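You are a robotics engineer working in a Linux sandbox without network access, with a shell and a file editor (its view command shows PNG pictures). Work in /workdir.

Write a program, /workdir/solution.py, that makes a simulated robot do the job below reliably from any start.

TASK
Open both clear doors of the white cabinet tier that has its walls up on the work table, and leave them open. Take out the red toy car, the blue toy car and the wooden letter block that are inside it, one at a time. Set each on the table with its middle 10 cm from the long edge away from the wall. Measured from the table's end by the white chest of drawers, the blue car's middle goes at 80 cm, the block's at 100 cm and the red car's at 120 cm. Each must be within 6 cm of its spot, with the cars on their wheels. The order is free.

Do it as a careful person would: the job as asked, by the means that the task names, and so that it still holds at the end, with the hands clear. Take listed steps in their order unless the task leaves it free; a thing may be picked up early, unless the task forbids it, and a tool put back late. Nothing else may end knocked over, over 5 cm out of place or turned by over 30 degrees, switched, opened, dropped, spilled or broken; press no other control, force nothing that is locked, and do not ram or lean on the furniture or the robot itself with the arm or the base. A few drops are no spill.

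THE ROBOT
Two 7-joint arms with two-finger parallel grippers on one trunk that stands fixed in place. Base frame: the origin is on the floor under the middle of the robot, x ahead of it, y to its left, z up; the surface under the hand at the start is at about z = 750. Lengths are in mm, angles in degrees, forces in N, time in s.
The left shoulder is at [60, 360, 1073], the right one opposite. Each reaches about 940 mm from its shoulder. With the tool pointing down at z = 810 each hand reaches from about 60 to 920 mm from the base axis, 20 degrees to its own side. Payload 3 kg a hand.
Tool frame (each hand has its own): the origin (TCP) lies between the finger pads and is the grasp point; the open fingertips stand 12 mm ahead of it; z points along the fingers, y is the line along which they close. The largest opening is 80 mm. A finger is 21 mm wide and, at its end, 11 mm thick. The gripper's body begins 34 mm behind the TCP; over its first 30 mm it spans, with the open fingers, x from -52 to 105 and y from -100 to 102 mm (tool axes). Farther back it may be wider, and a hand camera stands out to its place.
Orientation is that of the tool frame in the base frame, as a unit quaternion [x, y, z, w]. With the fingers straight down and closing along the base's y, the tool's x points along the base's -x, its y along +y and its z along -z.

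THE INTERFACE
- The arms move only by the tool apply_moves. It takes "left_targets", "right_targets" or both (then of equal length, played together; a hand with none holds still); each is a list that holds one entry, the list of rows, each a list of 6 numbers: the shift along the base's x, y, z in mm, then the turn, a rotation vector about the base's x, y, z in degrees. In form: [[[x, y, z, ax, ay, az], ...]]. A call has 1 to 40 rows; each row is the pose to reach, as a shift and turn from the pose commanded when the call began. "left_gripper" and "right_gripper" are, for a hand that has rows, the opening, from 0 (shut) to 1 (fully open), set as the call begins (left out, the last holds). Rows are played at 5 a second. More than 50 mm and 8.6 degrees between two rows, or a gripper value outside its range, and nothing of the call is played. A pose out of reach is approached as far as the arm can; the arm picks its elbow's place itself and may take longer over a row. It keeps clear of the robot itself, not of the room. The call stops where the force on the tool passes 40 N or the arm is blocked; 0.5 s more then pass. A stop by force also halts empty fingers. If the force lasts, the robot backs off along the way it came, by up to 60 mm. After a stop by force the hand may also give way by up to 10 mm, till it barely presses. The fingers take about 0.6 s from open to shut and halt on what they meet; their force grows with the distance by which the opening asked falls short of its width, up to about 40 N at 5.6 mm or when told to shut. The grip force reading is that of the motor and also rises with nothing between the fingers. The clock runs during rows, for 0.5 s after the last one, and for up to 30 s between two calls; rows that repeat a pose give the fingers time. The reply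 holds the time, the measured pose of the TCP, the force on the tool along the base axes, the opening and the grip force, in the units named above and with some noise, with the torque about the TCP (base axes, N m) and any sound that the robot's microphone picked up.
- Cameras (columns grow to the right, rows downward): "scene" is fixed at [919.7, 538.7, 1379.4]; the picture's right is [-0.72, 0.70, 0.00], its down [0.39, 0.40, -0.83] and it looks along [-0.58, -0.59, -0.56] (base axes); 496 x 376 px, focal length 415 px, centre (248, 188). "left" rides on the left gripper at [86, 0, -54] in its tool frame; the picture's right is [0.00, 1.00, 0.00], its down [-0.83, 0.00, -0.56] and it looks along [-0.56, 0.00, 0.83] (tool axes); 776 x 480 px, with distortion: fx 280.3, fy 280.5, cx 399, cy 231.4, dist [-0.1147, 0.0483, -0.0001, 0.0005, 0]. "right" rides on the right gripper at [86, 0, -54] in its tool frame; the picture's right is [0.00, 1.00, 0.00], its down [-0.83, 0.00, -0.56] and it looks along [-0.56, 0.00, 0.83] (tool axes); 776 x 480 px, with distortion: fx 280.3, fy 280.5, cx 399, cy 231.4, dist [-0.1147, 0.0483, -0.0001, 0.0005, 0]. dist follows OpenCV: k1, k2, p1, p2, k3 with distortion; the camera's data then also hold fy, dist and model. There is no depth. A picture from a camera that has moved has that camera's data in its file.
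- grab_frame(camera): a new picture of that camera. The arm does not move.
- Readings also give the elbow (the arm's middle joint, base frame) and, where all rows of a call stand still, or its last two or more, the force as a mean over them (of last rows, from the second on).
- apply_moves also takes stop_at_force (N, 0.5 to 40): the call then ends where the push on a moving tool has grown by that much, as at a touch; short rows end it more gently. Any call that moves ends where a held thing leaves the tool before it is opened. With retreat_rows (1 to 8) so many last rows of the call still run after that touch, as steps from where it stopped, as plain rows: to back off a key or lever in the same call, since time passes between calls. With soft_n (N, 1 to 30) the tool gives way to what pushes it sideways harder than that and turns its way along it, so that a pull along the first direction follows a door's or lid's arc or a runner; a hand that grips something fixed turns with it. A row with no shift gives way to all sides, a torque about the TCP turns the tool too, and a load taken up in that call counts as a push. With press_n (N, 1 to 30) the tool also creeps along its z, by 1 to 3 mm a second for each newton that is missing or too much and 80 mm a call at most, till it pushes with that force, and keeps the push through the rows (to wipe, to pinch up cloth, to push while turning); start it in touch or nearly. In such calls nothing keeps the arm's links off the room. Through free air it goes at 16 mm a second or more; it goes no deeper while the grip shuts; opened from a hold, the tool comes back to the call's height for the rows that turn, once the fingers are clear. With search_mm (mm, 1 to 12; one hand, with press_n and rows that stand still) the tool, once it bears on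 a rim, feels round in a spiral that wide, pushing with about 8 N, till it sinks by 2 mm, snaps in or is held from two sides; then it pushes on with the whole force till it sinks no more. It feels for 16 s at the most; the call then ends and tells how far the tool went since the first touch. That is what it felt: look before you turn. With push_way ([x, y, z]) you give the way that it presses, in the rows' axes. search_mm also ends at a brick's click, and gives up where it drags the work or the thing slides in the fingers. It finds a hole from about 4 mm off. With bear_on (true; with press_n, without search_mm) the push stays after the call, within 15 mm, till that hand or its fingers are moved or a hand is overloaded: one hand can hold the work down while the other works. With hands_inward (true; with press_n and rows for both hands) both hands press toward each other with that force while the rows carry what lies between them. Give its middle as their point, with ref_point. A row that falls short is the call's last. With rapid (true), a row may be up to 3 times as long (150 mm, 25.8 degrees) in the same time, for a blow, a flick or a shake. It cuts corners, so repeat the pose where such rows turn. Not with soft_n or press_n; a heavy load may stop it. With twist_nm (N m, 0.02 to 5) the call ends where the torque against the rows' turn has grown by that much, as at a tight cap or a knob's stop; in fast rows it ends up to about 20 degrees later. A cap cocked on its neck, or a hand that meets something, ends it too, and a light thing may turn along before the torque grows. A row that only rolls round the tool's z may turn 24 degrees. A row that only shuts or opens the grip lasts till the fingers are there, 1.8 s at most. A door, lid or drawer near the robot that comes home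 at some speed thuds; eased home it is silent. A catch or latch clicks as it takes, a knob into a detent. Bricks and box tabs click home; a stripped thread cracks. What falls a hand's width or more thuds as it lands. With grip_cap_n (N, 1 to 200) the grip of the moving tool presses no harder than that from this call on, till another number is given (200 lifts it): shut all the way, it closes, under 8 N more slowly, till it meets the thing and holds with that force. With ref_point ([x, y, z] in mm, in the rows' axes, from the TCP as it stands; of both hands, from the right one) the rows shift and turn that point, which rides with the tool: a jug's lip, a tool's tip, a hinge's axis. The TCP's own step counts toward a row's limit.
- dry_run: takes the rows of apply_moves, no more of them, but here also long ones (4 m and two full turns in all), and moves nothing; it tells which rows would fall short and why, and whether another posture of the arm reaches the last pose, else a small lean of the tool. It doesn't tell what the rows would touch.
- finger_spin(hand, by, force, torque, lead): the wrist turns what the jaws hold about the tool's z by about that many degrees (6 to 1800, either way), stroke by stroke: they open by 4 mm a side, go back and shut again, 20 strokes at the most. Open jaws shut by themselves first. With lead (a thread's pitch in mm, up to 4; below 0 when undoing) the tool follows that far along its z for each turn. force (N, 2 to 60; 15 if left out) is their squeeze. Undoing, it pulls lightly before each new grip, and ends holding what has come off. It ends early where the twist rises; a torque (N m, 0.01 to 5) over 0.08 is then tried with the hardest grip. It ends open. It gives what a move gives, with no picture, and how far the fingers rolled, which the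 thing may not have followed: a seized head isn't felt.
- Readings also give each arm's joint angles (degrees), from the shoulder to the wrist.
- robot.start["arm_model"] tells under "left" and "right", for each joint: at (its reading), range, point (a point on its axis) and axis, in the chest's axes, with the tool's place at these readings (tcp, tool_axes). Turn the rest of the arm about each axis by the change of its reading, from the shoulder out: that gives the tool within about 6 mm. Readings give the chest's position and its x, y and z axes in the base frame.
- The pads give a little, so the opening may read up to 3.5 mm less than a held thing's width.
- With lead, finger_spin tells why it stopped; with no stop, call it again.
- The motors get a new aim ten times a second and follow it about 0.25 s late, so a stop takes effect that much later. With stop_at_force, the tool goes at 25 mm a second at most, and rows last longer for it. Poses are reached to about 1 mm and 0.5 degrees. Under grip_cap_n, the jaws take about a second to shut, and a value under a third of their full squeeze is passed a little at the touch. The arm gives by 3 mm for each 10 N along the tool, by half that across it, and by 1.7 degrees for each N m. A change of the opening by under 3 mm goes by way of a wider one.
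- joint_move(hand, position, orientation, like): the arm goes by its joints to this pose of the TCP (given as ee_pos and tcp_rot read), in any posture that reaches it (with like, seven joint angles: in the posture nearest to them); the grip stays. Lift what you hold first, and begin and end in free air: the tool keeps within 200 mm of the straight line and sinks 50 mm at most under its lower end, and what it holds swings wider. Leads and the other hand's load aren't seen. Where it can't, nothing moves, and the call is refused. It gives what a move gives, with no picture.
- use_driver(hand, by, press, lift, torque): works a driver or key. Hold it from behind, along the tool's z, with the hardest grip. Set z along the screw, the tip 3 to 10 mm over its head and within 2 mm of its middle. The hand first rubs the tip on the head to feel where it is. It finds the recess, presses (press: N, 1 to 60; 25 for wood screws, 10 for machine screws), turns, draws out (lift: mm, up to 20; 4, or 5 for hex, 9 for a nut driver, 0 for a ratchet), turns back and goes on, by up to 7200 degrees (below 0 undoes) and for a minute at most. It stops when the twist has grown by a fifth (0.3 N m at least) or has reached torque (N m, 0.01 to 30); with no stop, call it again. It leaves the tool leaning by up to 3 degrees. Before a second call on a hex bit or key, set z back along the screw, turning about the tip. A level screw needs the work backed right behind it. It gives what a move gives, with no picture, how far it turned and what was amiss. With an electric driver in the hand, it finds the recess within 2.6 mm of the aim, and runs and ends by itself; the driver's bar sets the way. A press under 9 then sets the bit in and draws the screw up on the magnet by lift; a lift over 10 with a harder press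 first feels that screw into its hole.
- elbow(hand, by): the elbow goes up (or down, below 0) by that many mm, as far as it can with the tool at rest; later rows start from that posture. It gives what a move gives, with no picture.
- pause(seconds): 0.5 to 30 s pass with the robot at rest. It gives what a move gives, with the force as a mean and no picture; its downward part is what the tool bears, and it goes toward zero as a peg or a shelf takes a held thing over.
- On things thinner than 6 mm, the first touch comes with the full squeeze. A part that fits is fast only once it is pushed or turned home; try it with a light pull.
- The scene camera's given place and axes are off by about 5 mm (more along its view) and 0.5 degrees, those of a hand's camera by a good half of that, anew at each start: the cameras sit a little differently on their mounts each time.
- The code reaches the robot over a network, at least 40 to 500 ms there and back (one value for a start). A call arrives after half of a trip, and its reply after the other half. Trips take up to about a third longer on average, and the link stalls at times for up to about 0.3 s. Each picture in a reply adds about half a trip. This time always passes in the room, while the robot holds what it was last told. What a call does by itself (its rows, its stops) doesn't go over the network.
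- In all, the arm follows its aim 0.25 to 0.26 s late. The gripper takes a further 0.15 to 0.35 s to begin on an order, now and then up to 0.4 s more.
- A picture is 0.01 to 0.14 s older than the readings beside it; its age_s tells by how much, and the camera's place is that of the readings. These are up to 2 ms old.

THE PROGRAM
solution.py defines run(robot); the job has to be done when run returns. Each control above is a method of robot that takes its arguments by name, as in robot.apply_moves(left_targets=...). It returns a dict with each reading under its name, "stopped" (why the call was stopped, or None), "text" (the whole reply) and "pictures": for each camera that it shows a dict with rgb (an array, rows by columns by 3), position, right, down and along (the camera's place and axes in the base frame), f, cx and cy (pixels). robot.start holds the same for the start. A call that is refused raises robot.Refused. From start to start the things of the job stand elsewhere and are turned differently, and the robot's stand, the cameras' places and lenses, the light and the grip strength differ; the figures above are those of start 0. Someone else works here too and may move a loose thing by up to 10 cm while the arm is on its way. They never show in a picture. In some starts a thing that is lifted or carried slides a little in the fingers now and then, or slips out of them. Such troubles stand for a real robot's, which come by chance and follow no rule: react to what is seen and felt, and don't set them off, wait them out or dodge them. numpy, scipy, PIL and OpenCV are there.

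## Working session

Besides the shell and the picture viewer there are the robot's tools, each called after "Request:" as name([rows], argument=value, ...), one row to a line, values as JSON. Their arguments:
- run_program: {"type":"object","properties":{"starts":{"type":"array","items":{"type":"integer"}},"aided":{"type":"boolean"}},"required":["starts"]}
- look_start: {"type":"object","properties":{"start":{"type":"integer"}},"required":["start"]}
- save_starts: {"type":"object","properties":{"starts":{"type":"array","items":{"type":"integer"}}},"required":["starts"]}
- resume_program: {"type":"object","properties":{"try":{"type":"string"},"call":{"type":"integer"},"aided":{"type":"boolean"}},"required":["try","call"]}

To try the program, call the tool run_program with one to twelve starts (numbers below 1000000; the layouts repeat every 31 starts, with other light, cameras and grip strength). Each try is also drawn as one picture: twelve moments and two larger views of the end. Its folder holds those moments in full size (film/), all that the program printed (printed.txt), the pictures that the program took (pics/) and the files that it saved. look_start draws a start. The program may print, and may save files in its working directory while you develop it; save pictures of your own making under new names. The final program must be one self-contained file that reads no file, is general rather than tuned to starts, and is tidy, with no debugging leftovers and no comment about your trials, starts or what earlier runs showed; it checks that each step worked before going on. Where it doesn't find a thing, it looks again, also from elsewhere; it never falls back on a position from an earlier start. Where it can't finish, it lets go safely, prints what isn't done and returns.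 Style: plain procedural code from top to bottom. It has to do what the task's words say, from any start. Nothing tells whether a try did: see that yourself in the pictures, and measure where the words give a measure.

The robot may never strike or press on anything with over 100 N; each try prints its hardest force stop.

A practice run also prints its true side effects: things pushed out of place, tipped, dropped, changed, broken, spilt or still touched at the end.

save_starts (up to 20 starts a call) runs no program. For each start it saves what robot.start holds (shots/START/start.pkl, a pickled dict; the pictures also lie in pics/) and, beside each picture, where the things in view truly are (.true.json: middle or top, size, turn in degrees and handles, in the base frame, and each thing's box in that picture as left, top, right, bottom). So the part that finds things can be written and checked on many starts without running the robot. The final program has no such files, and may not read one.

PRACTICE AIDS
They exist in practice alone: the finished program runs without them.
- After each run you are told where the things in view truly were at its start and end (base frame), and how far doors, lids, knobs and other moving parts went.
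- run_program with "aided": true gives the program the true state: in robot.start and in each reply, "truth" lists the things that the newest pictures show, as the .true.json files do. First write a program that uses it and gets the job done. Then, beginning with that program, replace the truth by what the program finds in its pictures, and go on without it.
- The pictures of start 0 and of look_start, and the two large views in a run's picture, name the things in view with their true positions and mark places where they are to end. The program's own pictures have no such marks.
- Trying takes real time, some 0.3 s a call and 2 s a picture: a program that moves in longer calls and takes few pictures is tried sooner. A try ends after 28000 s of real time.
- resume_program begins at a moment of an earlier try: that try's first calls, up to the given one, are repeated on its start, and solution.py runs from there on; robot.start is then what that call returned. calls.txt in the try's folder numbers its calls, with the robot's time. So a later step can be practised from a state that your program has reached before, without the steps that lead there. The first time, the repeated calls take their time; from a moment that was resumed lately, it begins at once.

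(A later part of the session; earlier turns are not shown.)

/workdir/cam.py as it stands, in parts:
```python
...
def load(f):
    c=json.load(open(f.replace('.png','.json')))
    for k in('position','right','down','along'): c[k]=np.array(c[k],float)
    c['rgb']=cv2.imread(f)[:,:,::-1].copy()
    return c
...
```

```bash
cd /workdir; ls runs | tail; cut -c1-230 runs/012_start0/dev.txt | head -150
```

```text
008_start18
008_start2
008_start5
009_start0
010_start0
011_start0
012_start0
012_start18
012_start23
012_start5
1   1.1 a l [ 537  247 1076] F [0 0 0] w 80.0 J [  7 -10   6 129   1  61  12]
2   3.7 j l [ 400  500 1100] F [ 0  1 -1] w 80.0 J [-23 -34   0 147   0  67 -22]
3   4.7 a r [ 618 -292 1076] F [0 0 0] w 79.8 J [  5   2   2 115   0  63   7]
4   7.0 j r [ 380 -620 1100] F [ 0  0 -1] w 79.8 J [-36 -29   0 146  -8  57  48]
5 PIC 0 [('toy', 740, 110, 794, -90.0, 0), ('toy', 740, -110, 794, -90.0, 0), ('let', 710, 0, 781, -90.0, 0)] [] [0.0, 0.0]
    > see_table [ 180.7 -994.5   -0. ] 0.2s
6  10.9 j r [ 430    1 1090] F [ 0 -1  0] w 79.8 J [ 44  -6   0 123   0  64  44]
7 PIC 1 [('toy', 740, 110, 794, -90.0, 0), ('toy', 740, -110, 794, -90.0, 0), ('let', 710, 0, 781, -90.0, 0)] [[559.0, 0.0]] [0.0, 0.0]
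    > see_tier [558.8  -0.6   0.2] 1.0s
8  13.8 j r [ 489   -1 1074] F [ 0 -1  1] w 79.8 J [ 41   2  -1 116   0  63  40]
9 PIC 2 [('toy', 740, 110, 794, -90.0, 0), ('toy', 740, -110, 794, -90.0, 0), ('let', 710, 0, 781, -90.0, 0)] [[559.0, 0.0]] [0.0, 0.0]
    > see_tier [558.8  -0.6   0.2] 0.2s
10  17.9 j r [ 564 -141 1085] F [0 0 0] w 79.8 J [ 31   0  -8 116   0  64 -67]
11  20.0 a r [ 564 -141 1036] F [1 0 0] w 79.8 J [ 23  31  -7  80  16 113 -74]
12  23.7 a r [ 561 -141  965] F [0 1 0] w 79.8 J [ 23  34  -6  86  16 104 -76]
13  27.9 a r [ 521 -140  964] F [0 0 0] w 79.8 J [ 24  27  -5  97  16 100 -75] stopped in row 17 (right hand): the force on the tool changed by as much as was asked; the commanded pose now lies on the row's li
14  29.3 a r [ 566 -142  965] F [-1  1  0] w 79.8 J [ 22  35  -5  85  15 104 -75]
15  30.5 a r [ 566 -142 1050] F [2 0 1] w 79.8 J [ 21  31  -5  78  15 114 -73]
16  31.4 a r [ 565 -142 1074] F [1 0 0] w 79.8 J [ 21  30  -4  76  15 117 -72]
17  36.5 j r [ 510  -72 1074] F [0 0 1] w 79.8 J [ 34  -2  -2 121   0  62 104]
18  38.2 a r [511 -72 992] F [0 0 0] w 44.0 J [ 34   3  -1 127   0  50 104]
19  41.0 a r [511 -73 942] F [-2  0  1] w 44.0 J [ 34   8  -1 129   0  43 103]
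20  45.5 a r [511 -73 942] F [-1  1  3] w 4.7 J [ 34   8  -1 129   0  43 104]
21  47.3 a r [511 -73 942] F [ 0 -1  2] w 16.2 J [ 33   8  -1 130   0  42 103]
22  52.9 a r [ 455 -319  945] F [0 0 0] w 16.2 J [ 30 -15 -26 155 -10  39 -32]
23  55.6 a r [ 454 -319  945] F [-1  0  0] w 4.3 J [ 30 -16 -26 155 -11  39 -32]
24  56.9 a r [ 455 -319  945] F [0 0 1] w 16.1 J [ 30 -15 -26 155 -10  39 -32]
25  58.3 a r [ 455 -319  945] F [0 0 1] w 44.8 J [ 30 -15 -26 155 -10  39 -32]
26  59.7 a r [ 456 -316 1074] F [0 0 0] w 44.8 J [ 29 -28 -21 145 -11  62 -30]
27  61.3 a r [ 456 -316 1075] F [0 0 1] w 79.7 J [ 29 -28 -21 145 -11  62 -30]
28  63.7 j r [ 400 -500 1100] F [0 0 0] w 79.7 J [-22 -34   0 147   0  67 -23]
29  67.2 j l [ 490   -1 1075] F [-1  0  0] w 80.0 J [ 30   2  10 115  -1  62  40]
30 PIC 3 [('toy', 739, 110, 794, -90.0, 0), ('toy', 739, -110, 794, -90.0, 0), ('let', 709, 0, 781, -90.0, 0)] [[558.0, 0.0]] [0.0, 135.5]
    > see_tier [555.4  -7.3   0.8] 0.4s
31  72.3 j l [ 558  133 1085] F [0 0 0] w 80.0 J [ 21  -1   4 117   0  63 -65]
32  74.4 a l [ 557  132 1038] F [0 0 0] w 80.0 J [ 19  30  -1  81  15 111 -71]
33  78.1 a l [558 130 962] F [ 0 -1  0] w 80.0 J [ 19  34   0  86  14 103 -72]
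34  82.0 a l [520 132 965] F [0 0 1] w 80.0 J [ 20  27   0  97  15  99 -72] stopped in row 15 (left hand): the force on the tool changed by as much as was asked; the commanded pose now lies on the row's lin
35  83.1 a l [559 134 966] F [0 0 0] w 80.0 J [ 18  34   0  86  14 103 -72]
36  84.3 a l [ 559  133 1047] F [0 0 0] w 80.0 J [ 18  30   1  80  14 112 -70]
37  85.3 a l [ 560  133 1074] F [ 0  0 -1] w 80.0 J [ 17  30   1  77  15 116 -69]
38  90.3 j l [ 506   63 1075] F [1 0 0] w 80.0 J [ 33  -2   1 120   0  62 105]
39  92.0 a l [505  64 991] F [0 0 1] w 44.0 J [ 33   3   1 127   0  50 105]
40  94.6 a l [507  64 947] F [0 0 0] w 44.0 J [ 33   8   1 129  -1  44 106]
41  99.4 a l [508  64 947] F [ 1 -1  0] w 4.3 J [ 32   8   1 129  -1  44 106]
42 100.8 a l [507  64 947] F [0 0 0] w 16.4 J [ 32   8   1 129  -1  44 106]
43 106.3 a l [444 309 949] F [0 0 0] w 16.4 J [ 30 -17 -24 156 -11  40 -29]
44 109.5 a l [444 310 949] F [0 1 1] w 4.4 J [ 30 -18 -24 156 -11  40 -28]
45 110.9 a l [444 309 949] F [-1  0  0] w 15.6 J [ 30 -17 -24 156 -11  40 -28]
46 112.2 a l [444 309 949] F [0 0 0] w 43.7 J [ 30 -17 -24 156 -11  40 -28]
47 113.6 a l [ 444  309 1076] F [1 0 0] w 43.7 J [ 30 -31 -21 146 -12  63 -26]
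48 115.0 a l [ 444  309 1076] F [0 0 0] w 79.6 J [ 30 -31 -21 146 -12  63 -26]
49 117.6 j l [ 485   -8 1074] F [0 0 0] w 79.6 J [ 38   2   2 115   0  63  42]
50 PIC 4 [('toy', 733, 105, 794, -89.0, 0), ('toy', 737, -115, 794, -89.0, 0), ('let', 705, -5, 781, -89.0, 0)] [[555.0, -6.0]] [134.1, 134.4]
    > see_tier [552.9  -6.    0.6] 0.4s
51 120.3 j l [ 653   25 1075] F [1 0 0] w 79.6 J [30 24 -1 85  1 71 30]
52 PIC 5 [('toy', 733, 105, 794, -89.0, 0), ('toy', 737, -115, 794, -89.0, 0), ('let', 705, -5, 781, -89.0, 0)] [[555.0, -6.0]] [134.1, 134.4]
    > see_car ('red car', array([728.1, 104.1, 270.2]), 0, 1.04) 0.4s
    > see_car ('blue car', array([ 732.1, -115.3,  271. ]), 0, 0.91) 0.3s
    > see_block (array([702.9,  -6. ,   1.9]), 763.0, 0.84) 0.4s
    > plan_fetch ('red car', 'right', array([728.1, 104.1, 801.1, -89.8,   0. ,  20. ]), 30, array([ 68.,  25., -39.,  93.,  37.,  61., 106.]), array([281.2, 205.5, 788.1, -45. ,   0. ,  20. ]), 'pred', array([ 46.,  70., -27.,  5
53 128.8 j l [ 399  500 1100] F [ 0  1 -1] w 79.6 J [-22 -34   0 147   0  67 -22]
54 132.8 j r [ 602   80 1075] F [0 0 0] w 79.7 J [ 65  24 -35  93  35  60 107]
55 134.2 a r [ 712   83 1030] F [0 0 0] w 70.0 J [ 49  47 -31  64  43  70 104]
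56 PIC 6 [('toy', 733, 105, 794, -89.0, 0), ('toy', 737, -115, 794, -89.0, 0), ('let', 705, -5, 781, -89.0, 0)] [[555.0, -6.0]] [134.1, 134.4]
    > see_car ('red car', array([731.7, 106.9, 270.5]), 0, 1.21) 0.3s
57 142.4 a r [732  86 858] F [1 0 0] w 70.0 J [ 45  62 -25  60  47  58  99]
58 PIC 7 [('toy', 733, 105, 794, -89.0, 0), ('toy', 737, -115, 794, -89.0, 0), ('let', 705, -5, 781, -89.0, 0)] [[555.0, -6.0]] [134.1, 134.4]
    > see_car ('red car', array([733.3, 105.2, 271. ]), 0, 1.1) 0.5s
59 146.5 a r [736 103 801] F [0 0 0] w 70.0 J [ 43  71 -23  51  47  56 102]
60 148.8 a r [736 103 802] F [0 1 0] w 37.9 J [ 43  71 -23  51  47  56 102]
61 150.3 a r [732  83 860] F [-1  0 -2] w 37.9 J [ 46  62 -27  61  49  58  98]
62 152.3 a r [ 710   77 1023] F [ 1  0 -2] w 37.9 J [ 50  45 -30  67  42  68 104]
63 157.8 a r [283 208 826] F [ 0  0 -1] w 37.9 J [ 81  32 -15 115  49  36  72]
64 160.8 a r [284 207 789] F [0 1 0] w 37.9 J [ 79  36 -13 114  52  33  69] stopped in row 11 (right hand): the force on the tool changed by as much as was asked; the commanded pose now lies on the row's li
65 163.6 a r [283 208 789] F [0 0 0] w 80.0 J [ 79  36 -13 114  52  33  70]
66 165.4 a r [299 191 850] F [1 0 0] w 80.0 J [ 80  28 -16 118  46  37  73]
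67 PIC 8 [('toy', 282, 208, 781, -45.0, 0), ('toy', 737, -115, 794, -89.0, 0), ('let', 705, -5, 781, -89.0, 0)] [[555.0, -6.0]] [134.1, 134.4]
    > see_car ('red car', array([281.7, 209.1, 314.5]), 0, 0.89) 0.6s
68 169.2 a r [ 300  191 1078] F [ 0 -1  0] w 80.0 J [ 82   6 -20 112  25  58  94]
    > plan_fetch ('blue car', 'right', array([ 732.1, -115.3,  799. ,   91. ,   10. ,   10. ]), 23, array([ 27.,  17.,  -0.,  93.,  -5.,  83., -64.]), array([382.9,  -7.9, 786. ,  90. ,   0. ,  10. ]), 'pred', array([ 23.,  58.,  
69 177.9 j r [ 604 -105 1075] F [0 1 0] w 80.0 J [ 28  18  -1  92  -4  83 -64]
70 179.3 a r [ 714 -102 1025] F [0 0 0] w 70.1 J [ 24  42  -2  62  -4  90 -69]
71 PIC 9 [('toy', 282, 208, 781, -45.0, 0), ('toy', 737, -115, 794, -89.0, 0), ('let', 705, -5, 781, -89.0, 0)] [[555.0, -6.0]] [134.1, 134.4]
    > see_car ('blue car', array([ 735.4, -114.5,  271. ]), 0, 1.15) 0.4s
72 187.6 a r [ 746 -102  859] F [1 0 0] w 70.1 J [ 23  58  -1  58  -5  77 -68]
73 PIC 10 [('toy', 282, 208, 781, -45.0, 0), ('toy', 656, -130, 794, -88.0, 0), ('let', 705, -5, 781, -89.0, 0)] [[555.0, -6.0]] [134.1, 134.4]
    > see_car ('blue car', array([ 655.8, -128.8,  272.6]), 0, 0.98) 0.6s
74 190.8 a r [ 714 -103 1025] F [0 0 0] w 70.1 J [ 23  41   0  62  -5  89 -68]
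75 192.7 a r [ 701 -105 1076] F [1 0 0] w 70.1 J [ 23  38   0  61  -5  94 -68]
76 193.9 a r [ 701 -105 1076] F [ 1 -1  0] w 80.1 J [ 23  38   0  61  -5  94 -68]
77 197.4 j r [ 483   -7 1075] F [ 1  1 -1] w 80.1 J [ 41   0  -1 118   0  62  39]
78 PIC 11 [('toy', 282, 208, 781, -45.0, 0), ('toy', 656, -130, 794, -88.0, 0), ('let', 705, -5, 781, -89.0, 0)] [[555.0, -6.0]] [134.1, 134.4]
    > see_tier [554.2  -4.8   0.6] 0.4s
79 200.1 j r [ 656  -34 1076] F [ 1  0 -1] w 80.1 J [29 23 -1 86  0 71 28]
80 PIC 12 [('toy', 282, 208, 781, -45.0, 0), ('toy', 656, -130, 794, -88.0, 0), ('let', 705, -5, 781, -89.0, 0)] [[555.0, -6.0]] [134.1, 134.4]
    > see_car None 0.0s
    > see_car ('blue car', array([ 653.7, -129. ,  273. ]), 0, 1.02) 0.2s
    > see_block (array([704.2,  -4.8,   1.9]), 763.0, 0.81) 0.3s
    > plan_fetch ('blue car', 'right', array([ 653.7, -129. ,  799.6,  -85.3,  -14.9,    4.3]), 26, array([ 46.,  16., -27.,  97.,  13.,  79., 101.]), array([383.1,  93.3, 786.6,  90. ,   0. ,   4.3]), 'pred', array([ 37.,  46., -
81 211.4 j r [ 605 -114 1075] F [1 0 0] w 80.1 J [ 44  16 -25  97  13  79 102]
82 212.8 a r [ 692 -114 1028] F [0 1 1] w 70.0 J [ 36  34 -23  77  18  83  97]
83 PIC 13 [('toy', 282, 208, 781, -45.0, 0), ('toy', 656, -130, 794, -88.0, 0), ('let', 705, -5, 781, -89.0, 0)] [[555.0, -6.0]] [134.1, 134.4]
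    > see_car ('blue car', array([ 655.7, -129.4,  271.5]), 0, 1.08) 0.4s
84 221.1 a r [ 672 -131  864] F [1 0 0] w 70.0 J [ 36  42 -21  89  24  68  91]
85 PIC 14 [('toy', 282, 208, 781, -45.0, 0), ('toy', 656, -130, 794, -88.0, 0), ('let', 705, -5, 781, -89.0, 0)] [[555.0, -6.0]] [134.1, 134.4]
    > see_car ('blue car', array([ 656. , -131. ,  271.3]), 0, 1.07) 0.5s
86 225.4 a r [ 657 -129  800] F [0 0 0] w 70.0 J [ 36  46 -20  92  25  60  90]
87 227.2 a r [ 657 -128  803] F [0 1 4] w 37.7 J [ 36  46 -20  92  25  60  90]
88 228.8 a r [ 671 -137  860] F [ 0  0 -1] w 37.7 J [ 35  42 -21  89  23  67  91]
89 231.7 a r [ 694 -111 1024] F [0 0 0] w 0.0 J [ 36  35 -22  76  18  82  98] heard: thud stopped in row 6 (right hand): the held thing left the tool; the commanded pose is now the measured one
90 232.7 a r [ 691 -113 1026] F [0 0 0] w 0.0 J [ 36  34 -22  78  18  82  97]
91 233.9 a r [ 690 -110 1076] F [0 0 0] w 0.0 J [ 36  33 -22  72  17  88  99]
92 235.7 a r [ 691 -111 1076] F [ 0  0 -1] w 79.5 J [ 35  33 -22  71  17  88  99]
93 238.0 j r [ 484   -5 1076] F [ 1 -1  0] w 79.5 J [ 44   1  -4 117   0  62  39]
94 PIC 15 [('toy', 282, 208, 781, -45.0, 0), ('toy', 617, -104, 794, -47.0, 0), ('let', 705, -5, 781, -89.0, 0)] [[555.0, -6.0]] [134.1, 134.4]
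    > see_tier [554.2  -4.8   0.6] 0.3s
95 240.8 j r [ 655  -34 1076] F [-1  0  0] w 79.5 J [30 23 -2 86  1 71 28]
96 PIC 16 [('toy', 282, 208, 781, -45.0, 0), ('toy', 617, -104, 794, -47.0, 0), ('let', 705, -5, 781, -89.0, 0)] [[555.0, -6.0]] [134.1, 134.4]
    > see_car None 0.0s
    > see_car ('blue car', array([ 616.2, -103.4,  312.9]), 0, 1.11) 0.3s
    > see_block (array([704.2,  -4.8,   0. ]), 763.0, 0.84) 0.3s
    > plan_fetch ('blue car', 'right', array([ 616.2, -103.4,  804.1,  -44.4,  -13.2,   26.5]), 21, array([ 46.,  11., -24., 105.,   7.,  68.,  64.]), array([ 281. , -194.5,  791.1,   -0. ,    0. ,   26.5]), 'pred', array([ 32.,  
97 252.4 j r [ 605 -114 1075] F [0 1 0] w 79.5 J [ 44  10 -22 105   6  68  64]
98 253.7 a r [ 690 -114 1026] F [0 1 0] w 69.7 J [ 38  28 -21  88  12  69  58]
99 PIC 17 [('toy', 282, 208, 781, -45.0, 0), ('toy', 617, -104, 794, -47.0, 0), ('let', 705, -5, 781, -89.0, 0)] [[555.0, -6.0]] [134.1, 134.4]
    > see_car ('blue car', array([ 617.1, -103.4,  312.9]), 0, 1.09) 0.4s
100 262.2 a r [ 648 -112  863] F [0 0 0] w 69.7 J [ 27  45 -13  82  26  81  53]
101 PIC 18 [('toy', 282, 208, 781, -45.0, 0), ('toy', 617, -104, 794, -47.0, 0), ('let', 705, -5, 781, -89.0, 0)] [[555.0, -6.0]] [134.1, 134.4]
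    > see_car ('blue car', array([ 617.8, -103.4,  313. ]), 0, 1.01) 0.7s
102 266.7 a r [ 620 -105  805] F [0 0 0] w 69.7 J [ 30  46 -13  89  29  73  51]
103 268.8 a r [ 621 -105  807] F [ 2 -1  4] w 37.8 J [ 30  46 -13  89  29  72  51]
104 270.4 a r [ 644 -113  858] F [0 0 0] w 37.8 J [ 28  45 -14  83  27  80  53]
105 272.3 a r [ 690 -111 1025] F [ 0 -1 -2] w 37.8 J [ 37  28 -20  88  12  69  59]
106 276.7 a r [ 280 -191  827] F [ 0  1 -2] w 37.8 J [ 48   0 -16 162  20  43  14]
107 279.8 a r [ 283 -194  788] F [0 0 0] w 37.8 J [ 47   9 -14 160  28  37   7] stopped in row 11 (right hand): the force on the tool changed by as much as was asked; the commanded pose now lies on the row's li
108 281.8 a r [ 283 -194  788] F [0 0 0] w 79.7 J [ 47   9 -14 160  28  37   7]
109 283.7 a r [ 311 -194  847] F [0 0 0] w 79.7 J [ 45  -1 -17 158  16  48  15]
110 PIC 19 [('toy', 282, 208, 781, -45.0, 0), ('toy', 281, -194, 781, 0.0, 0), ('let', 703, -5, 781, -89.0, 0)] [[553.0, -6.0]] [134.2, 134.9]
    > see_car ('blue car', array([ 281.3, -192.5,  358.9]), 0, 0.86) 0.6s
111 286.9 a r [ 314 -195 1078] F [0 0 1] w 79.7 J [ 42 -30 -14 144   6  88  29]
    > plan_fetch ('block', 'left', array([704.2,  -4.8, 789.4,   0. , -10. ,  10. ]), 47, array([ 64.,  26., -42.,  89.,  31.,  79.,  14.]), array([281.1,   5.5, 776.4,  -0. ,   0. ,  10. ]), 'pred', array([ 46.,  64., -31.,  66.,
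112 294.9 j r [ 400 -500 1101] F [0 0 0] w 79.7 J [-23 -34   0 147   0  67 -22]
113 298.3 j l [ 604    4 1075] F [0 0 0] w 79.6 J [ 62  25 -40  89  30  78  15]
114 299.8 a l [ 712    5 1025] F [1 0 0] w 67.7 J [ 45  49 -36  58  38  88  13]
115 PIC 20 [('toy', 282, 208, 781, -45.0, 0), ('toy', 281, -194, 781, 0.0, 0), ('let', 703, -5, 781, -89.0, 0)] [[553.0, -6.0]] [134.2, 134.9]
    > see_block (array([701.7,  -6. ,   1.9]), 763.0, 0.69) 0.5s
116 308.4 a l [708   3 853] F [0 1 0] w 67.7 J [ 46  58 -32  68  42  70   7]
117 PIC 21 [('toy', 282, 208, 781, -45.0, 0), ('toy', 281, -194, 781, 0.0, 0), ('let', 703, -5, 781, -89.0, 0)] [[553.0, -6.0]] [134.2, 134.9]
    > see_block (array([702.9,  -6. ,  -1.9]), 763.0, 0.94) 0.3s
```

```bash
cd /workdir; cut -c1-170 runs/012_start18/dev.txt | sed -n 1,60p; echo; cut -c1-170 runs/012_start23/dev.txt | sed -n 1,30p
```

```text
1   0.8 a l [ 618  175 1075] F [ 0  0 -1] w 80.1 J [ 12   7   7 110  -1  64  19]
2   2.9 j l [ 400  500 1100] F [ 0 -1  0] w 80.1 J [-22 -34   0 147   0  67 -22]
3   4.9 j r [ 380 -620 1100] F [0 0 0] w 80.1 J [-36 -29   0 146  -8  57  48]
4 PIC 0 [('toy', 765, 21, 794, -90.0, 0), ('toy', 765, -199, 794, -90.0, 0), ('let', 735, -89, 781, -90.0, 0)] [] [0.0, 0.0]
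    > see_table [  178.4 -1042.5    -0.1] 0.2s
5   8.4 j r [ 430    1 1090] F [ 0 -1  0] w 80.1 J [ 43  -6   1 123   0  63  44]
6 PIC 1 [('toy', 765, 21, 794, -90.0, 0), ('toy', 765, -199, 794, -90.0, 0), ('let', 735, -89, 781, -90.0, 0)] [[584.0, -89.0]] [0.0, 0.0]
    > see_tier [582.8 -87.8  -0.4] 0.9s
7  10.8 j r [ 513  -88 1075] F [1 0 0] w 80.1 J [ 36  -3  -5 122   0  61  32]
8 PIC 2 [('toy', 765, 21, 794, -90.0, 0), ('toy', 765, -199, 794, -90.0, 0), ('let', 735, -89, 781, -90.0, 0)] [[584.0, -89.0]] [0.0, 0.0]
    > see_tier [582.8 -86.5  -0.3] 0.3s
9  14.6 j r [ 587 -227 1085] F [1 0 0] w 80.1 J [ 28  -1 -14 118   0  63 -75]
10  16.6 a r [ 587 -226 1037] F [-1  0  0] w 80.1 J [ 21  32 -13  79  13 115 -83]
11  20.1 a r [ 585 -226  964] F [1 0 0] w 80.1 J [ 20  35 -12  85  13 106 -84]
12  23.8 a r [ 547 -226  963] F [0 0 0] w 80.1 J [ 24  28 -14  96  13 101 -84] stopped in row 16 (right hand): the force on the tool changed by as much as was asked; the 
13  24.9 a r [ 587 -227  964] F [1 0 0] w 80.1 J [ 21  36 -14  84  14 106 -84]
14  25.9 a r [ 589 -228 1046] F [ 0  1 -1] w 80.1 J [ 20  32 -13  78  13 116 -82]
15  26.7 a r [ 588 -228 1074] F [0 0 0] w 80.1 J [ 20  31 -13  75  13 120 -81]
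16  31.6 j r [ 534 -157 1075] F [-1  0 -1] w 80.1 J [ 29  -6  -6 125  -1  61  95]
17  33.1 a r [ 533 -159  995] F [ 0  0 -1] w 44.1 J [ 28   0  -6 131   0  49  94]
18  35.7 a r [ 533 -158  946] F [-1  1 -1] w 44.1 J [ 28   5  -5 133   1  42  94]
19  39.8 a r [ 533 -158  946] F [0 0 0] w 4.5 J [ 28   5  -5 133   1  42  94]
20  41.0 a r [ 533 -158  946] F [1 0 0] w 16.4 J [ 28   5  -5 133   1  42  94]
21  46.4 a r [ 475 -406  945] F [0 0 1] w 16.4 J [ 21 -12 -28 151  -8  39 -45]
22  48.5 a r [ 475 -406  945] F [ 0 -1  1] w 4.2 J [ 21 -12 -28 151  -8  39 -45]
23  50.0 a r [ 475 -406  945] F [0 0 0] w 16.0 J [ 21 -12 -28 151  -8  39 -45]
24  51.2 a r [ 475 -406  945] F [-1  0  0] w 44.3 J [ 21 -12 -28 151  -8  39 -45]
25  52.3 a r [ 475 -406 1074] F [ 0  1 -1] w 44.3 J [ 20 -25 -25 142 -12  62 -42]
26  53.7 a r [ 475 -406 1074] F [ 0  0 -1] w 79.8 J [ 20 -25 -25 142 -12  62 -42]
27  55.7 j r [ 400 -500 1100] F [0 0 0] w 79.8 J [-22 -34  -1 147   0  67 -22]
28  58.5 j l [ 512  -86 1075] F [0 0 0] w 80.1 J [44 15  1 98  0 67 45]
29 PIC 3 [('toy', 765, 21, 794, -90.0, 0), ('toy', 764, -199, 794, -90.0, 0), ('let', 734, -88, 781, -90.0, 0)] [[583.0, -88.0]] [0.0, 134.4]
    > see_tier [589.9 -88.7   0.4] 0.3s
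30  62.2 j l [ 594   51 1085] F [-1 -1  0] w 80.1 J [ 26  11   4 102  -1  67 -59]
31  64.2 a l [ 594   51 1036] F [0 0 0] w 80.1 J [ 21  47   4  54  17 120 -62]
32  67.7 a l [594  52 965] F [ 1 -1  0] w 80.1 J [ 21  48   4  62  16 111 -64]
33  71.9 a l [546  51 964] F [0 0 0] w 80.1 J [ 22  38   5  80  16 103 -65] stopped in row 18 (left hand): the force on the tool changed by as much as was asked; the comm
34  73.1 a l [594  52 964] F [1 0 0] w 80.1 J [ 21  48   5  62  15 111 -64]
35  74.2 a l [ 594   51 1047] F [1 0 0] w 80.1 J [ 20  47   6  52  16 121 -60]
36  74.9 a l [ 594   50 1074] F [-1  0  0] w 80.1 J [ 20  48   7  46  16 126 -59]
37  79.7 j l [ 540  -18 1075] F [0 1 0] w 80.1 J [ 39  11  -1 104   0  65 110]
38  81.2 a l [539 -18 995] F [0 0 1] w 43.9 J [ 39  15   0 110   0  55 110]
39  83.5 a l [540 -18 961] F [0 0 2] w 43.9 J [ 38  18   0 112   0  50 110] stopped in row 2 (left hand): the force on the tool changed by as much as was asked; the comma
40  84.2 a l [539 -18 962] F [0 1 1] w 43.9 J [ 38  17   0 112   0  50 110]
41  85.4 a l [ 538  -19 1075] F [0 0 0] w 43.9 J [ 38  11   0 104   0  65 110]
42  86.6 a l [ 538  -19 1075] F [0 0 1] w 80.1 J [ 38  11   0 104   0  65 110]
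43  88.9 j l [ 520  -89 1075] F [-1  0  0] w 80.1 J [43 16  1 96  0 68 45]
44 PIC 4 [('toy', 764, 21, 794, -90.0, 0), ('toy', 764, -199, 794, -90.0, 0), ('let', 734, -88, 781, -90.0, 0)] [[583.0, -88.0]] [18.1, 134.4]
    > see_tier [588.7 -87.4   0.2] 0.3s
45  92.7 j l [ 593   53 1085] F [0 0 0] w 80.1 J [ 26  11   5 102  -1  67 -59]
46  94.6 a l [ 593   52 1037] F [0 0 0] w 80.1 J [ 21  46   4  55  16 120 -62]
47  98.1 a l [592  53 964] F [0 0 0] w 80.1 J [ 21  48   4  63  15 110 -65]
48 102.3 a l [546  52 964] F [1 1 0] w 80.1 J [ 22  38   5  80  16 103 -65] stopped in row 18 (left hand): the force on the tool changed by as much as was asked; the comm
49 103.5 a l [594  53 963] F [0 0 0] w 80.1 J [ 20  48   5  62  15 111 -64]
50 104.5 a l [ 596   54 1047] F [-1  0  0] w 80.1 J [ 20  47   6  52  16 121 -61]
51 105.2 a l [ 596   53 1074] F [0 0 0] w 80.1 J [ 19  48   7  46  16 126 -59]
52 110.0 j l [ 540  -16 1075] F [0 0 0] w 80.1 J [ 41  10  -3 105   1  65 109]
53 111.5 a l [538 -16 995] F [0 0 0] w 44.2 J [ 41  15  -3 111   1  54 109]
54 113.9 a l [540 -16 961] F [0 0 2] w 43.8 J [ 38  17   1 112   0  50 110] stopped in row 2 (left hand): the force on the tool changed by as much as was asked; the comma
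55 114.7 a l [540 -17 961] F [1 1 1] w 43.9 J [ 38  17   1 112   0  50 110]

1   1.3 a l [ 502  232 1075] F [0 1 0] w 80.2 J [  8 -15   8 135   2  60  14]
2   3.2 j l [ 400  500 1100] F [0 0 0] w 80.2 J [-23 -34   0 147   0  67 -22]
3   4.3 a r [ 547 -280 1074] F [0 0 0] w 79.9 J [  5  -9   4 129   1  61   9]
4   6.3 j r [ 379 -620 1100] F [ 0  1 -1] w 79.9 J [-36 -29  -1 145  -8  57  48]
5 PIC 0 [('toy', 815, 126, 794, -90.0, 0), ('toy', 815, -94, 794, -90.0, 0), ('let', 785, 16, 781, -90.0, 0)] [] [0.0, 0.0]
    > see_table [  228.7 -1000.9    -0. ] 0.2s
6  10.2 j r [ 430    0 1090] F [-1  0  0] w 79.9 J [ 44  -6   0 123   0  63  44]
7 PIC 1 [('toy', 815, 126, 794, -90.0, 0), ('toy', 815, -94, 794, -90.0, 0), ('let', 785, 16, 781, -90.0, 0)] [[634.0, 16.0]] [0.0, 0.0]
    > see_tier [637.5  12.5   0. ] 0.8s
8  12.8 j r [ 568   12 1075] F [-1  0  0] w 79.9 J [39 14 -3 99  1 67 36]
9 PIC 2 [('toy', 815, 126, 794, -90.0, 0), ('toy', 815, -94, 794, -90.0, 0), ('let', 785, 16, 781, -90.0, 0)] [[634.0, 16.0]] [0.0, 0.0]
    > see_tier [638.8  15.   -0.3] 0.3s
10  16.6 j r [ 643 -125 1085] F [-1  0  0] w 79.9 J [ 21  13   1  99   0  68 -68]
11  19.1 a r [ 642 -125 1038] F [0 1 0] w 79.9 J [ 14  63   9  26  10 134 -64]
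12  22.7 a r [ 644 -125  962] F [ 0  0 -1] w 79.9 J [ 13  57   8  47   9 119 -68]
13  27.1 a r [ 596 -125  965] F [1 0 0] w 79.9 J [ 13  42   8  73  10 108 -69] stopped in row 19 (right hand): the force on the tool changed by as much as was asked; the 
14  28.4 a r [ 643 -125  964] F [0 1 0] w 79.9 J [ 13  56   8  48   9 118 -68]
15  29.6 a r [ 642 -125 1036] F [ 0  0 -1] w 79.9 J [ 14  62  10  27   9 133 -64] right hand out of reach, approached as far as the arm can: row 2 (row 2: the arm is stre
16  30.5 a r [ 641 -125 1039] F [0 1 0] w 79.9 J [ 14  63  11  26   8 134 -64] right hand out of reach, approached as far as the arm can: row 1 (row 1: the arm is stretch
17  35.2 j r [ 590  -56 1075] F [0 0 0] w 79.9 J [ 32  11  -2 104   0  65 101]
18  36.3 a r [588 -57 996] F [0 0 1] w 43.9 J [ 32  15  -2 110   0  55 101]
19  38.8 a r [590 -56 962] F [0 0 2] w 43.9 J [ 32  18  -2 112   1  50 100] stopped in row 2 (right hand): the force on the tool changed by as much as was asked; the comm
20  39.6 a r [589 -56 962] F [ 1 -1  2] w 44.1 J [ 32  17  -2 112   1  50 101]
21  40.9 a r [ 591  -56 1074] F [ 0  0 -1] w 44.0 J [ 32  11  -2 104   0  65 101]
22  42.1 a r [ 591  -56 1074] F [0 1 1] w 80.1 J [ 32  11  -2 104   0  65 101]
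23  44.5 j r [ 569   15 1075] F [0 0 1] w 80.1 J [34 14  3 99 -1 67 37]
24 PIC 3 [('toy', 813, 125, 794, -90.0, 0), ('toy', 813, -95, 794, -90.0, 0), ('let', 783, 15, 781, -90.0, 0)] [[632.0, 16.0]] [0.0, 19.1]
    > see_tier [636.9  14.4  -0.3] 0.2s
25  48.3 j r [ 641 -125 1085] F [0 0 0] w 80.1 J [ 20  13   2  99   0  68 -68]
26  50.7 a r [ 641 -126 1038] F [0 0 0] w 80.1 J [ 16  60   3  31  14 132 -66]
```

```bash
cd /workdir; ls runs/012_start18 runs/012_start18/pics | head -40; python - <<'E'
import json,glob
f=sorted(glob.glob('shots/0/pics/*scene*.true.json')+glob.glob('shots/0/*/*scene*.true.json'))
print(f)
for t in json.load(open(f[0])):
    print(t)
E
```

```text
runs/012_start18:
calls.txt
dev.txt
film
film.png
log.pkl
pics
printed.txt
solution.py

runs/012_start18/pics:
000_left.json
000_left.png
000_right.json
000_right.png
000_scene.json
000_scene.png
004_right.json
004_right.png
007_right.json
007_right.png
009_right.json
009_right.png
038_left.json
038_left.png
057_left.json
057_left.png
094_left.json
094_left.png
['shots/0/pics/000_scene.true.json', 'shots/0/pics/000_scene.true.json']
time_s
things
```

```bash
cd /workdir; python - <<'E'
import json,glob
d=json.load(open('shots/0/pics/000_scene.true.json'))
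for t in d['things']:
    print(t)
E
cut -c1-200 runs/012_start5/dev.txt | grep -v "PIC\|see_" | awk 'NR>45' | grep -n "plan_fetch\|stopped in\|reach\|leant\|heard\|REFUSED" | grep -v "force on the tool changed" | cut -c1-220
```

```text
{'name': 'base tier left door', 'centre': [559.0, 109.0, 871.0], 'handles': [[557.0, 16.0, 871.0]], 'moves': 'turns', 'axis': [0.0, 0.0, -1.0], 'pivot': [559.0, 213.0, 790.0], 'now': 0.0, 'shut_open': [0.0, 150.0], 'box': [183, 186, 268, 313]}
{'name': 'base tier right door', 'centre': [559.0, -109.0, 871.0], 'handles': [[557.0, -16.0, 871.0]], 'moves': 'turns', 'axis': [0.0, 0.0, 1.0], 'pivot': [559.0, -213.0, 790.0], 'now': 0.0, 'shut_open': [0.0, 150.0], 'box': [123, 144, 189, 249]}
{'name': 'toy car', 'centre': [740.0, 110.0, 794.0], 'size': [125.0, 62.0, 62.0], 'yaw': -90.0, 'tilt': 0, 'foot_top_z': [763.0, 825.0], 'box': [111, 308, 176, 373]}
{'name': 'work table front strip', 'top': [305.0, 0.0, 750.0], 'size': [1200.0, 240.0], 'yaw': -90.0}
{'name': 'toy car', 'centre': [740.0, -110.0, 794.0], 'size': [125.0, 62.0, 62.0], 'yaw': -90.0, 'tilt': 0, 'foot_top_z': [763.0, 825.0], 'box': [57, 247, 110, 296]}
{'name': 'letter block', 'centre': [710.0, 0.0, 781.0], 'size': [36.0, 36.0, 36.0], 'yaw': -90.0, 'tilt': 0, 'foot_top_z': [763.0, 799.0], 'box': [110, 277, 139, 309]}
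{'name': 'base tier right snap bead', 'centre': [760.0, -233.0, 967.0], 'moves': 'slides', 'axis': [0.0, 0.0, -1.0], 'now': 0.0, 'shut_open': [0.0, 4.0]}
{'name': 'base tier right side panel', 'centre': [760.0, -235.0, 872.0], 'handles': [[760.0, -235.0, 952.0]], 'moves': 'turns', 'axis': [1.0, 0.0, 0.0], 'pivot': [760.0, -235.0, 779.0], 'now': 90.0, 'shut_open': [0.0, 90.0], 'box': [0, 138, 132, 266]}
{'name': 'base tier left snap bead', 'centre': [760.0, 233.0, 967.0], 'moves': 'slides', 'axis': [0.0, 0.0, -1.0], 'now': 0.0, 'shut_open': [0.0, 4.0], 'box': [92, 274, 222, 364]}
{'name': 'base tier front snap bead', 'centre': [561.0, 0.0, 967.0], 'moves': 'slides', 'axis': [0.0, 0.0, -1.0], 'now': 0.0, 'shut_open': [0.0, 4.0]}
{'name': 'base tier left side panel', 'centre': [760.0, 235.0, 872.0], 'handles': [[760.0, 235.0, 952.0]], 'moves': 'turns', 'axis': [-1.0, 0.0, 0.0], 'pivot': [760.0, 235.0, 779.0], 'now': 90.0, 'shut_open': [0.0, 90.0], 'box': [72, 240, 279, 376]}
{'name': 'base tier door frame', 'centre': [559.0, 0.0, 846.0], 'handles': [[559.0, 0.0, 963.0]], 'moves': 'turns', 'axis': [0.0, -1.0, 0.0], 'pivot': [559.0, 0.0, 768.0], 'now': 90.0, 'shut_open': [0.0, 90.0], 'box': [118, 141, 275, 323]}
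{'name': 'next tier right door', 'centre': [587.0, 461.0, 768.0], 'handles': [[587.0, 554.0, 770.0]], 'moves': 'turns', 'axis': [1.0, 0.0, 0.0], 'pivot': [506.0, 357.0, 768.0], 'now': -0.0, 'shut_open': [0.0, 150.0], 'box': [324, 353, 376, 376]}
{'name': 'next tier right side panel', 'centre': [685.0, 428.0, 779.0], 'handles': [[685.0, 508.0, 779.0]], 'moves': 'turns', 'axis': [1.0, 0.0, 0.0], 'pivot': [685.0, 335.0, 779.0], 'now': -0.0, 'shut_open': [0.0, 90.0], 'box': [300, 331, 405, 376]}
{'name': 'rubber mallet', 'centre': [515.0, -470.0, 779.0], 'size': [319.0, 101.0, 58.0], 'yaw': -86.0, 'tilt': 0, 'foot_top_z': [750.0, 808.0], 'handles': [[508.0, -370.0, 765.0]], 'box': [56, 136, 138, 195]}
{'name': 'next tier door frame', 'centre': [562.0, 570.0, 768.0], 'handles': [[679.0, 570.0, 768.0]], 'moves': 'turns', 'axis': [0.0, -1.0, 0.0], 'pivot': [484.0, 570.0, 768.0], 'now': -0.0, 'shut_open': [0.0, 90.0], 'box': [311, 339, 397, 376]}
1:    > plan_fetch ('red car', 'right', array([751.9,  60.4, 797.4,  90. ,   0. , -10. ]), 16, array([ 66.,  29., -41.,  86.,  30.,  68., -71.]), array([279.8, 215.9, 784.4,  90.1,   0. , -10. ]), 'pred
6:58 143.7 a r [762  67 809] F [1 1 0] w 69.7 J [ 35  83 -23  25  33  70 -68] right hand out of reach, approached as far as the arm can: row 2 (row 2: the arm is stretched; short by 11.0 mm and 0.0 degr
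14:    > plan_fetch ('red car', 'right', array([753.7,  54.9, 797.4,  88. ,   0. , -10. ]), 16, array([ 66.,  29., -41.,  87.,  29.,  68., -69.]), array([279.8, 215.9, 784.4,  90.1,   0. , -10. ]), 'pred
18:73 177.7 a r [764  66 808] F [0 0 0] w 69.4 J [ 37  81 -25  28  36  69 -67] right hand out of reach, approached as far as the arm can: row 2 (row 2: the arm is stretched; short by 11.0 mm and 0.0 degr
26:    > plan_fetch ('red car', 'right', array([753.3,  56.7, 797.4,  89.5,   0. , -10. ]), 16, array([ 66.,  29., -41.,  86.,  30.,  68., -71.]), array([279.8, 215.9, 784.4,  90.1,   0. , -10. ]), 'pred
30:88 213.0 a r [763  66 808] F [0 0 0] w 69.6 J [ 36  82 -24  26  35  70 -68] right hand out of reach, approached as far as the arm can: row 2 (row 2: the arm is stretched; short by 11.0 mm and 0.0 degr
38:    > plan_fetch ('red car', 'right', array([753.1,  56.5, 797.4,  90.4,   0. , -10. ]), 16, array([ 66.,  29., -41.,  86.,  30.,  69., -72.]), array([279.8, 215.9, 784.4,  90.1,   0. , -10. ]), 'pred
42:103 246.8 a r [763  65 807] F [-1  0  0] w 69.8 J [ 36  82 -24  26  35  70 -68] right hand out of reach, approached as far as the arm can: row 2 (row 2: the arm is stretched; short by 12.0 mm and 0.0 
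50:    > plan_fetch ('red car', 'right', array([753.2,  56.2, 797.4,  88.9,   0. , -10. ]), 16, array([ 66.,  29., -41.,  86.,  30.,  68., -70.]), array([279.8, 215.9, 784.4,  90.1,   0. , -10. ]), 'pred
54:118 280.0 a r [763  66 805] F [0 0 0] w 69.4 J [ 35  82 -22  26  32  69 -66] right hand out of reach, approached as far as the arm can: row 2 (row 2: the arm is stretched; short by 9.0 mm and 0.0 degr
62:    > plan_fetch ('red car', 'right', array([754.4,  56.7, 797.4,  89.1,   0. , -10. ]), 16, array([ 66.,  29., -41.,  86.,  30.,  68., -70.]), array([279.8, 215.9, 784.4,  90.1,   0. , -10. ]), 'pred
66:133 316.8 a r [762  66 808] F [ 0  0 -1] w 69.4 J [ 35  82 -23  26  33  70 -67] right hand out of reach, approached as far as the arm can: row 2 (row 2: the arm is stretched; short by 11.0 mm and 0.0 
74:    > plan_fetch ('red car', 'right', array([753.1,  55.8, 797.4,  89.8,   0. , -10. ]), 16, array([ 66.,  29., -41.,  86.,  30.,  68., -71.]), array([279.8, 215.9, 784.4,  90.1,   0. , -10. ]), 'pred
78:148 353.1 a r [762  66 808] F [-1  0  0] w 69.5 J [ 35  80 -17  30  27  68 -67] right hand out of reach, approached as far as the arm can: row 2 (row 2: the arm is stretched; short by 11.0 mm and 0.0 
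86:    > plan_fetch ('red car', 'right', array([753.6,  56.2, 797.4,  89.5,   0. , -10. ]), 16, array([ 66.,  29., -41.,  86.,  30.,  68., -71.]), array([279.8, 215.9, 784.4,  90.1,   0. , -10. ]), 'pred
90:163 389.7 a r [763  66 810] F [0 0 0] w 69.6 J [ 35  82 -23  26  34  70 -67] right hand out of reach, approached as far as the arm can: row 2 (row 2: the arm is stretched; short by 11.0 mm and 0.0 deg
98:    > plan_fetch ('blue car', 'right', array([ 756.2, -156.8,  799. ,   91.3,   10. ,   10. ]), 27, array([ 23.,  19.,  -0.,  91.,  -6.,  83., -69.]), array([409.4, -54.6, 786. ,  90.1,   0. ,  10. ])
111:    > plan_fetch ('blue car', 'left', array([413.8, -55.3, 783. , -92.3,   0. ,   0. ]), 58, array([ -3.,  -1.,  52., 119.,   1.,  62., -43.]), array([ 280.6, -184.1,  783. ,  -89.9,    0. ,    0. ]),
125:    > plan_fetch ('block', 'right', array([727.2, -51. , 791.1, -87.2, -10. ,  20. ]), 25, array([ 19.,  17.,   2.,  96.,  23.,  71., 102.]), array([280.2,  15.9, 778.1,   0.1,   0. ,  20. ]), 'pred',
143:    > plan_fetch ('red car', 'right', array([752. ,  60.1, 801.1,  90.8,   0. , -20. ]), 24, array([ 29.,  20.,   3.,  95.,  19.,  56., -69.]), array([279.8, 215.9, 788.1, 180.1,   0. , -20. ]), 'pred
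150:235 562.3 a r [761  48 863] F [0 0 0] w 0.2 J [ 26  60   3  58  19  54 -74] stopped in row 4 (right hand): the held thing left the tool; the commanded pose is now the measured one
156:    > plan_fetch ('red car', 'right', array([756.8,  42. , 797.4,  81.7,   0. , -10. ]), 17, array([ 67.,  27., -42.,  90.,  28.,  66., -64.]), array([279.8, 215.9, 784.4,  90.1,   0. , -10. ]), 'pred
162:250 599.3 a r [763  40 862] F [1 0 0] w 0.1 J [ 42  66 -28  52  38  64 -67] stopped in row 4 (right hand): the held thing left the tool; the commanded pose is now the measured one
168:    > plan_fetch ('red car', 'right', array([764.2,  32.7, 797.4,  87.5,   0. , -10. ]), 22, array([ 66.,  26., -42.,  90.,  28.,  67., -70.]), array([279.8, 215.9, 784.4,  90.1,   0. , -10. ]), 'pred
```

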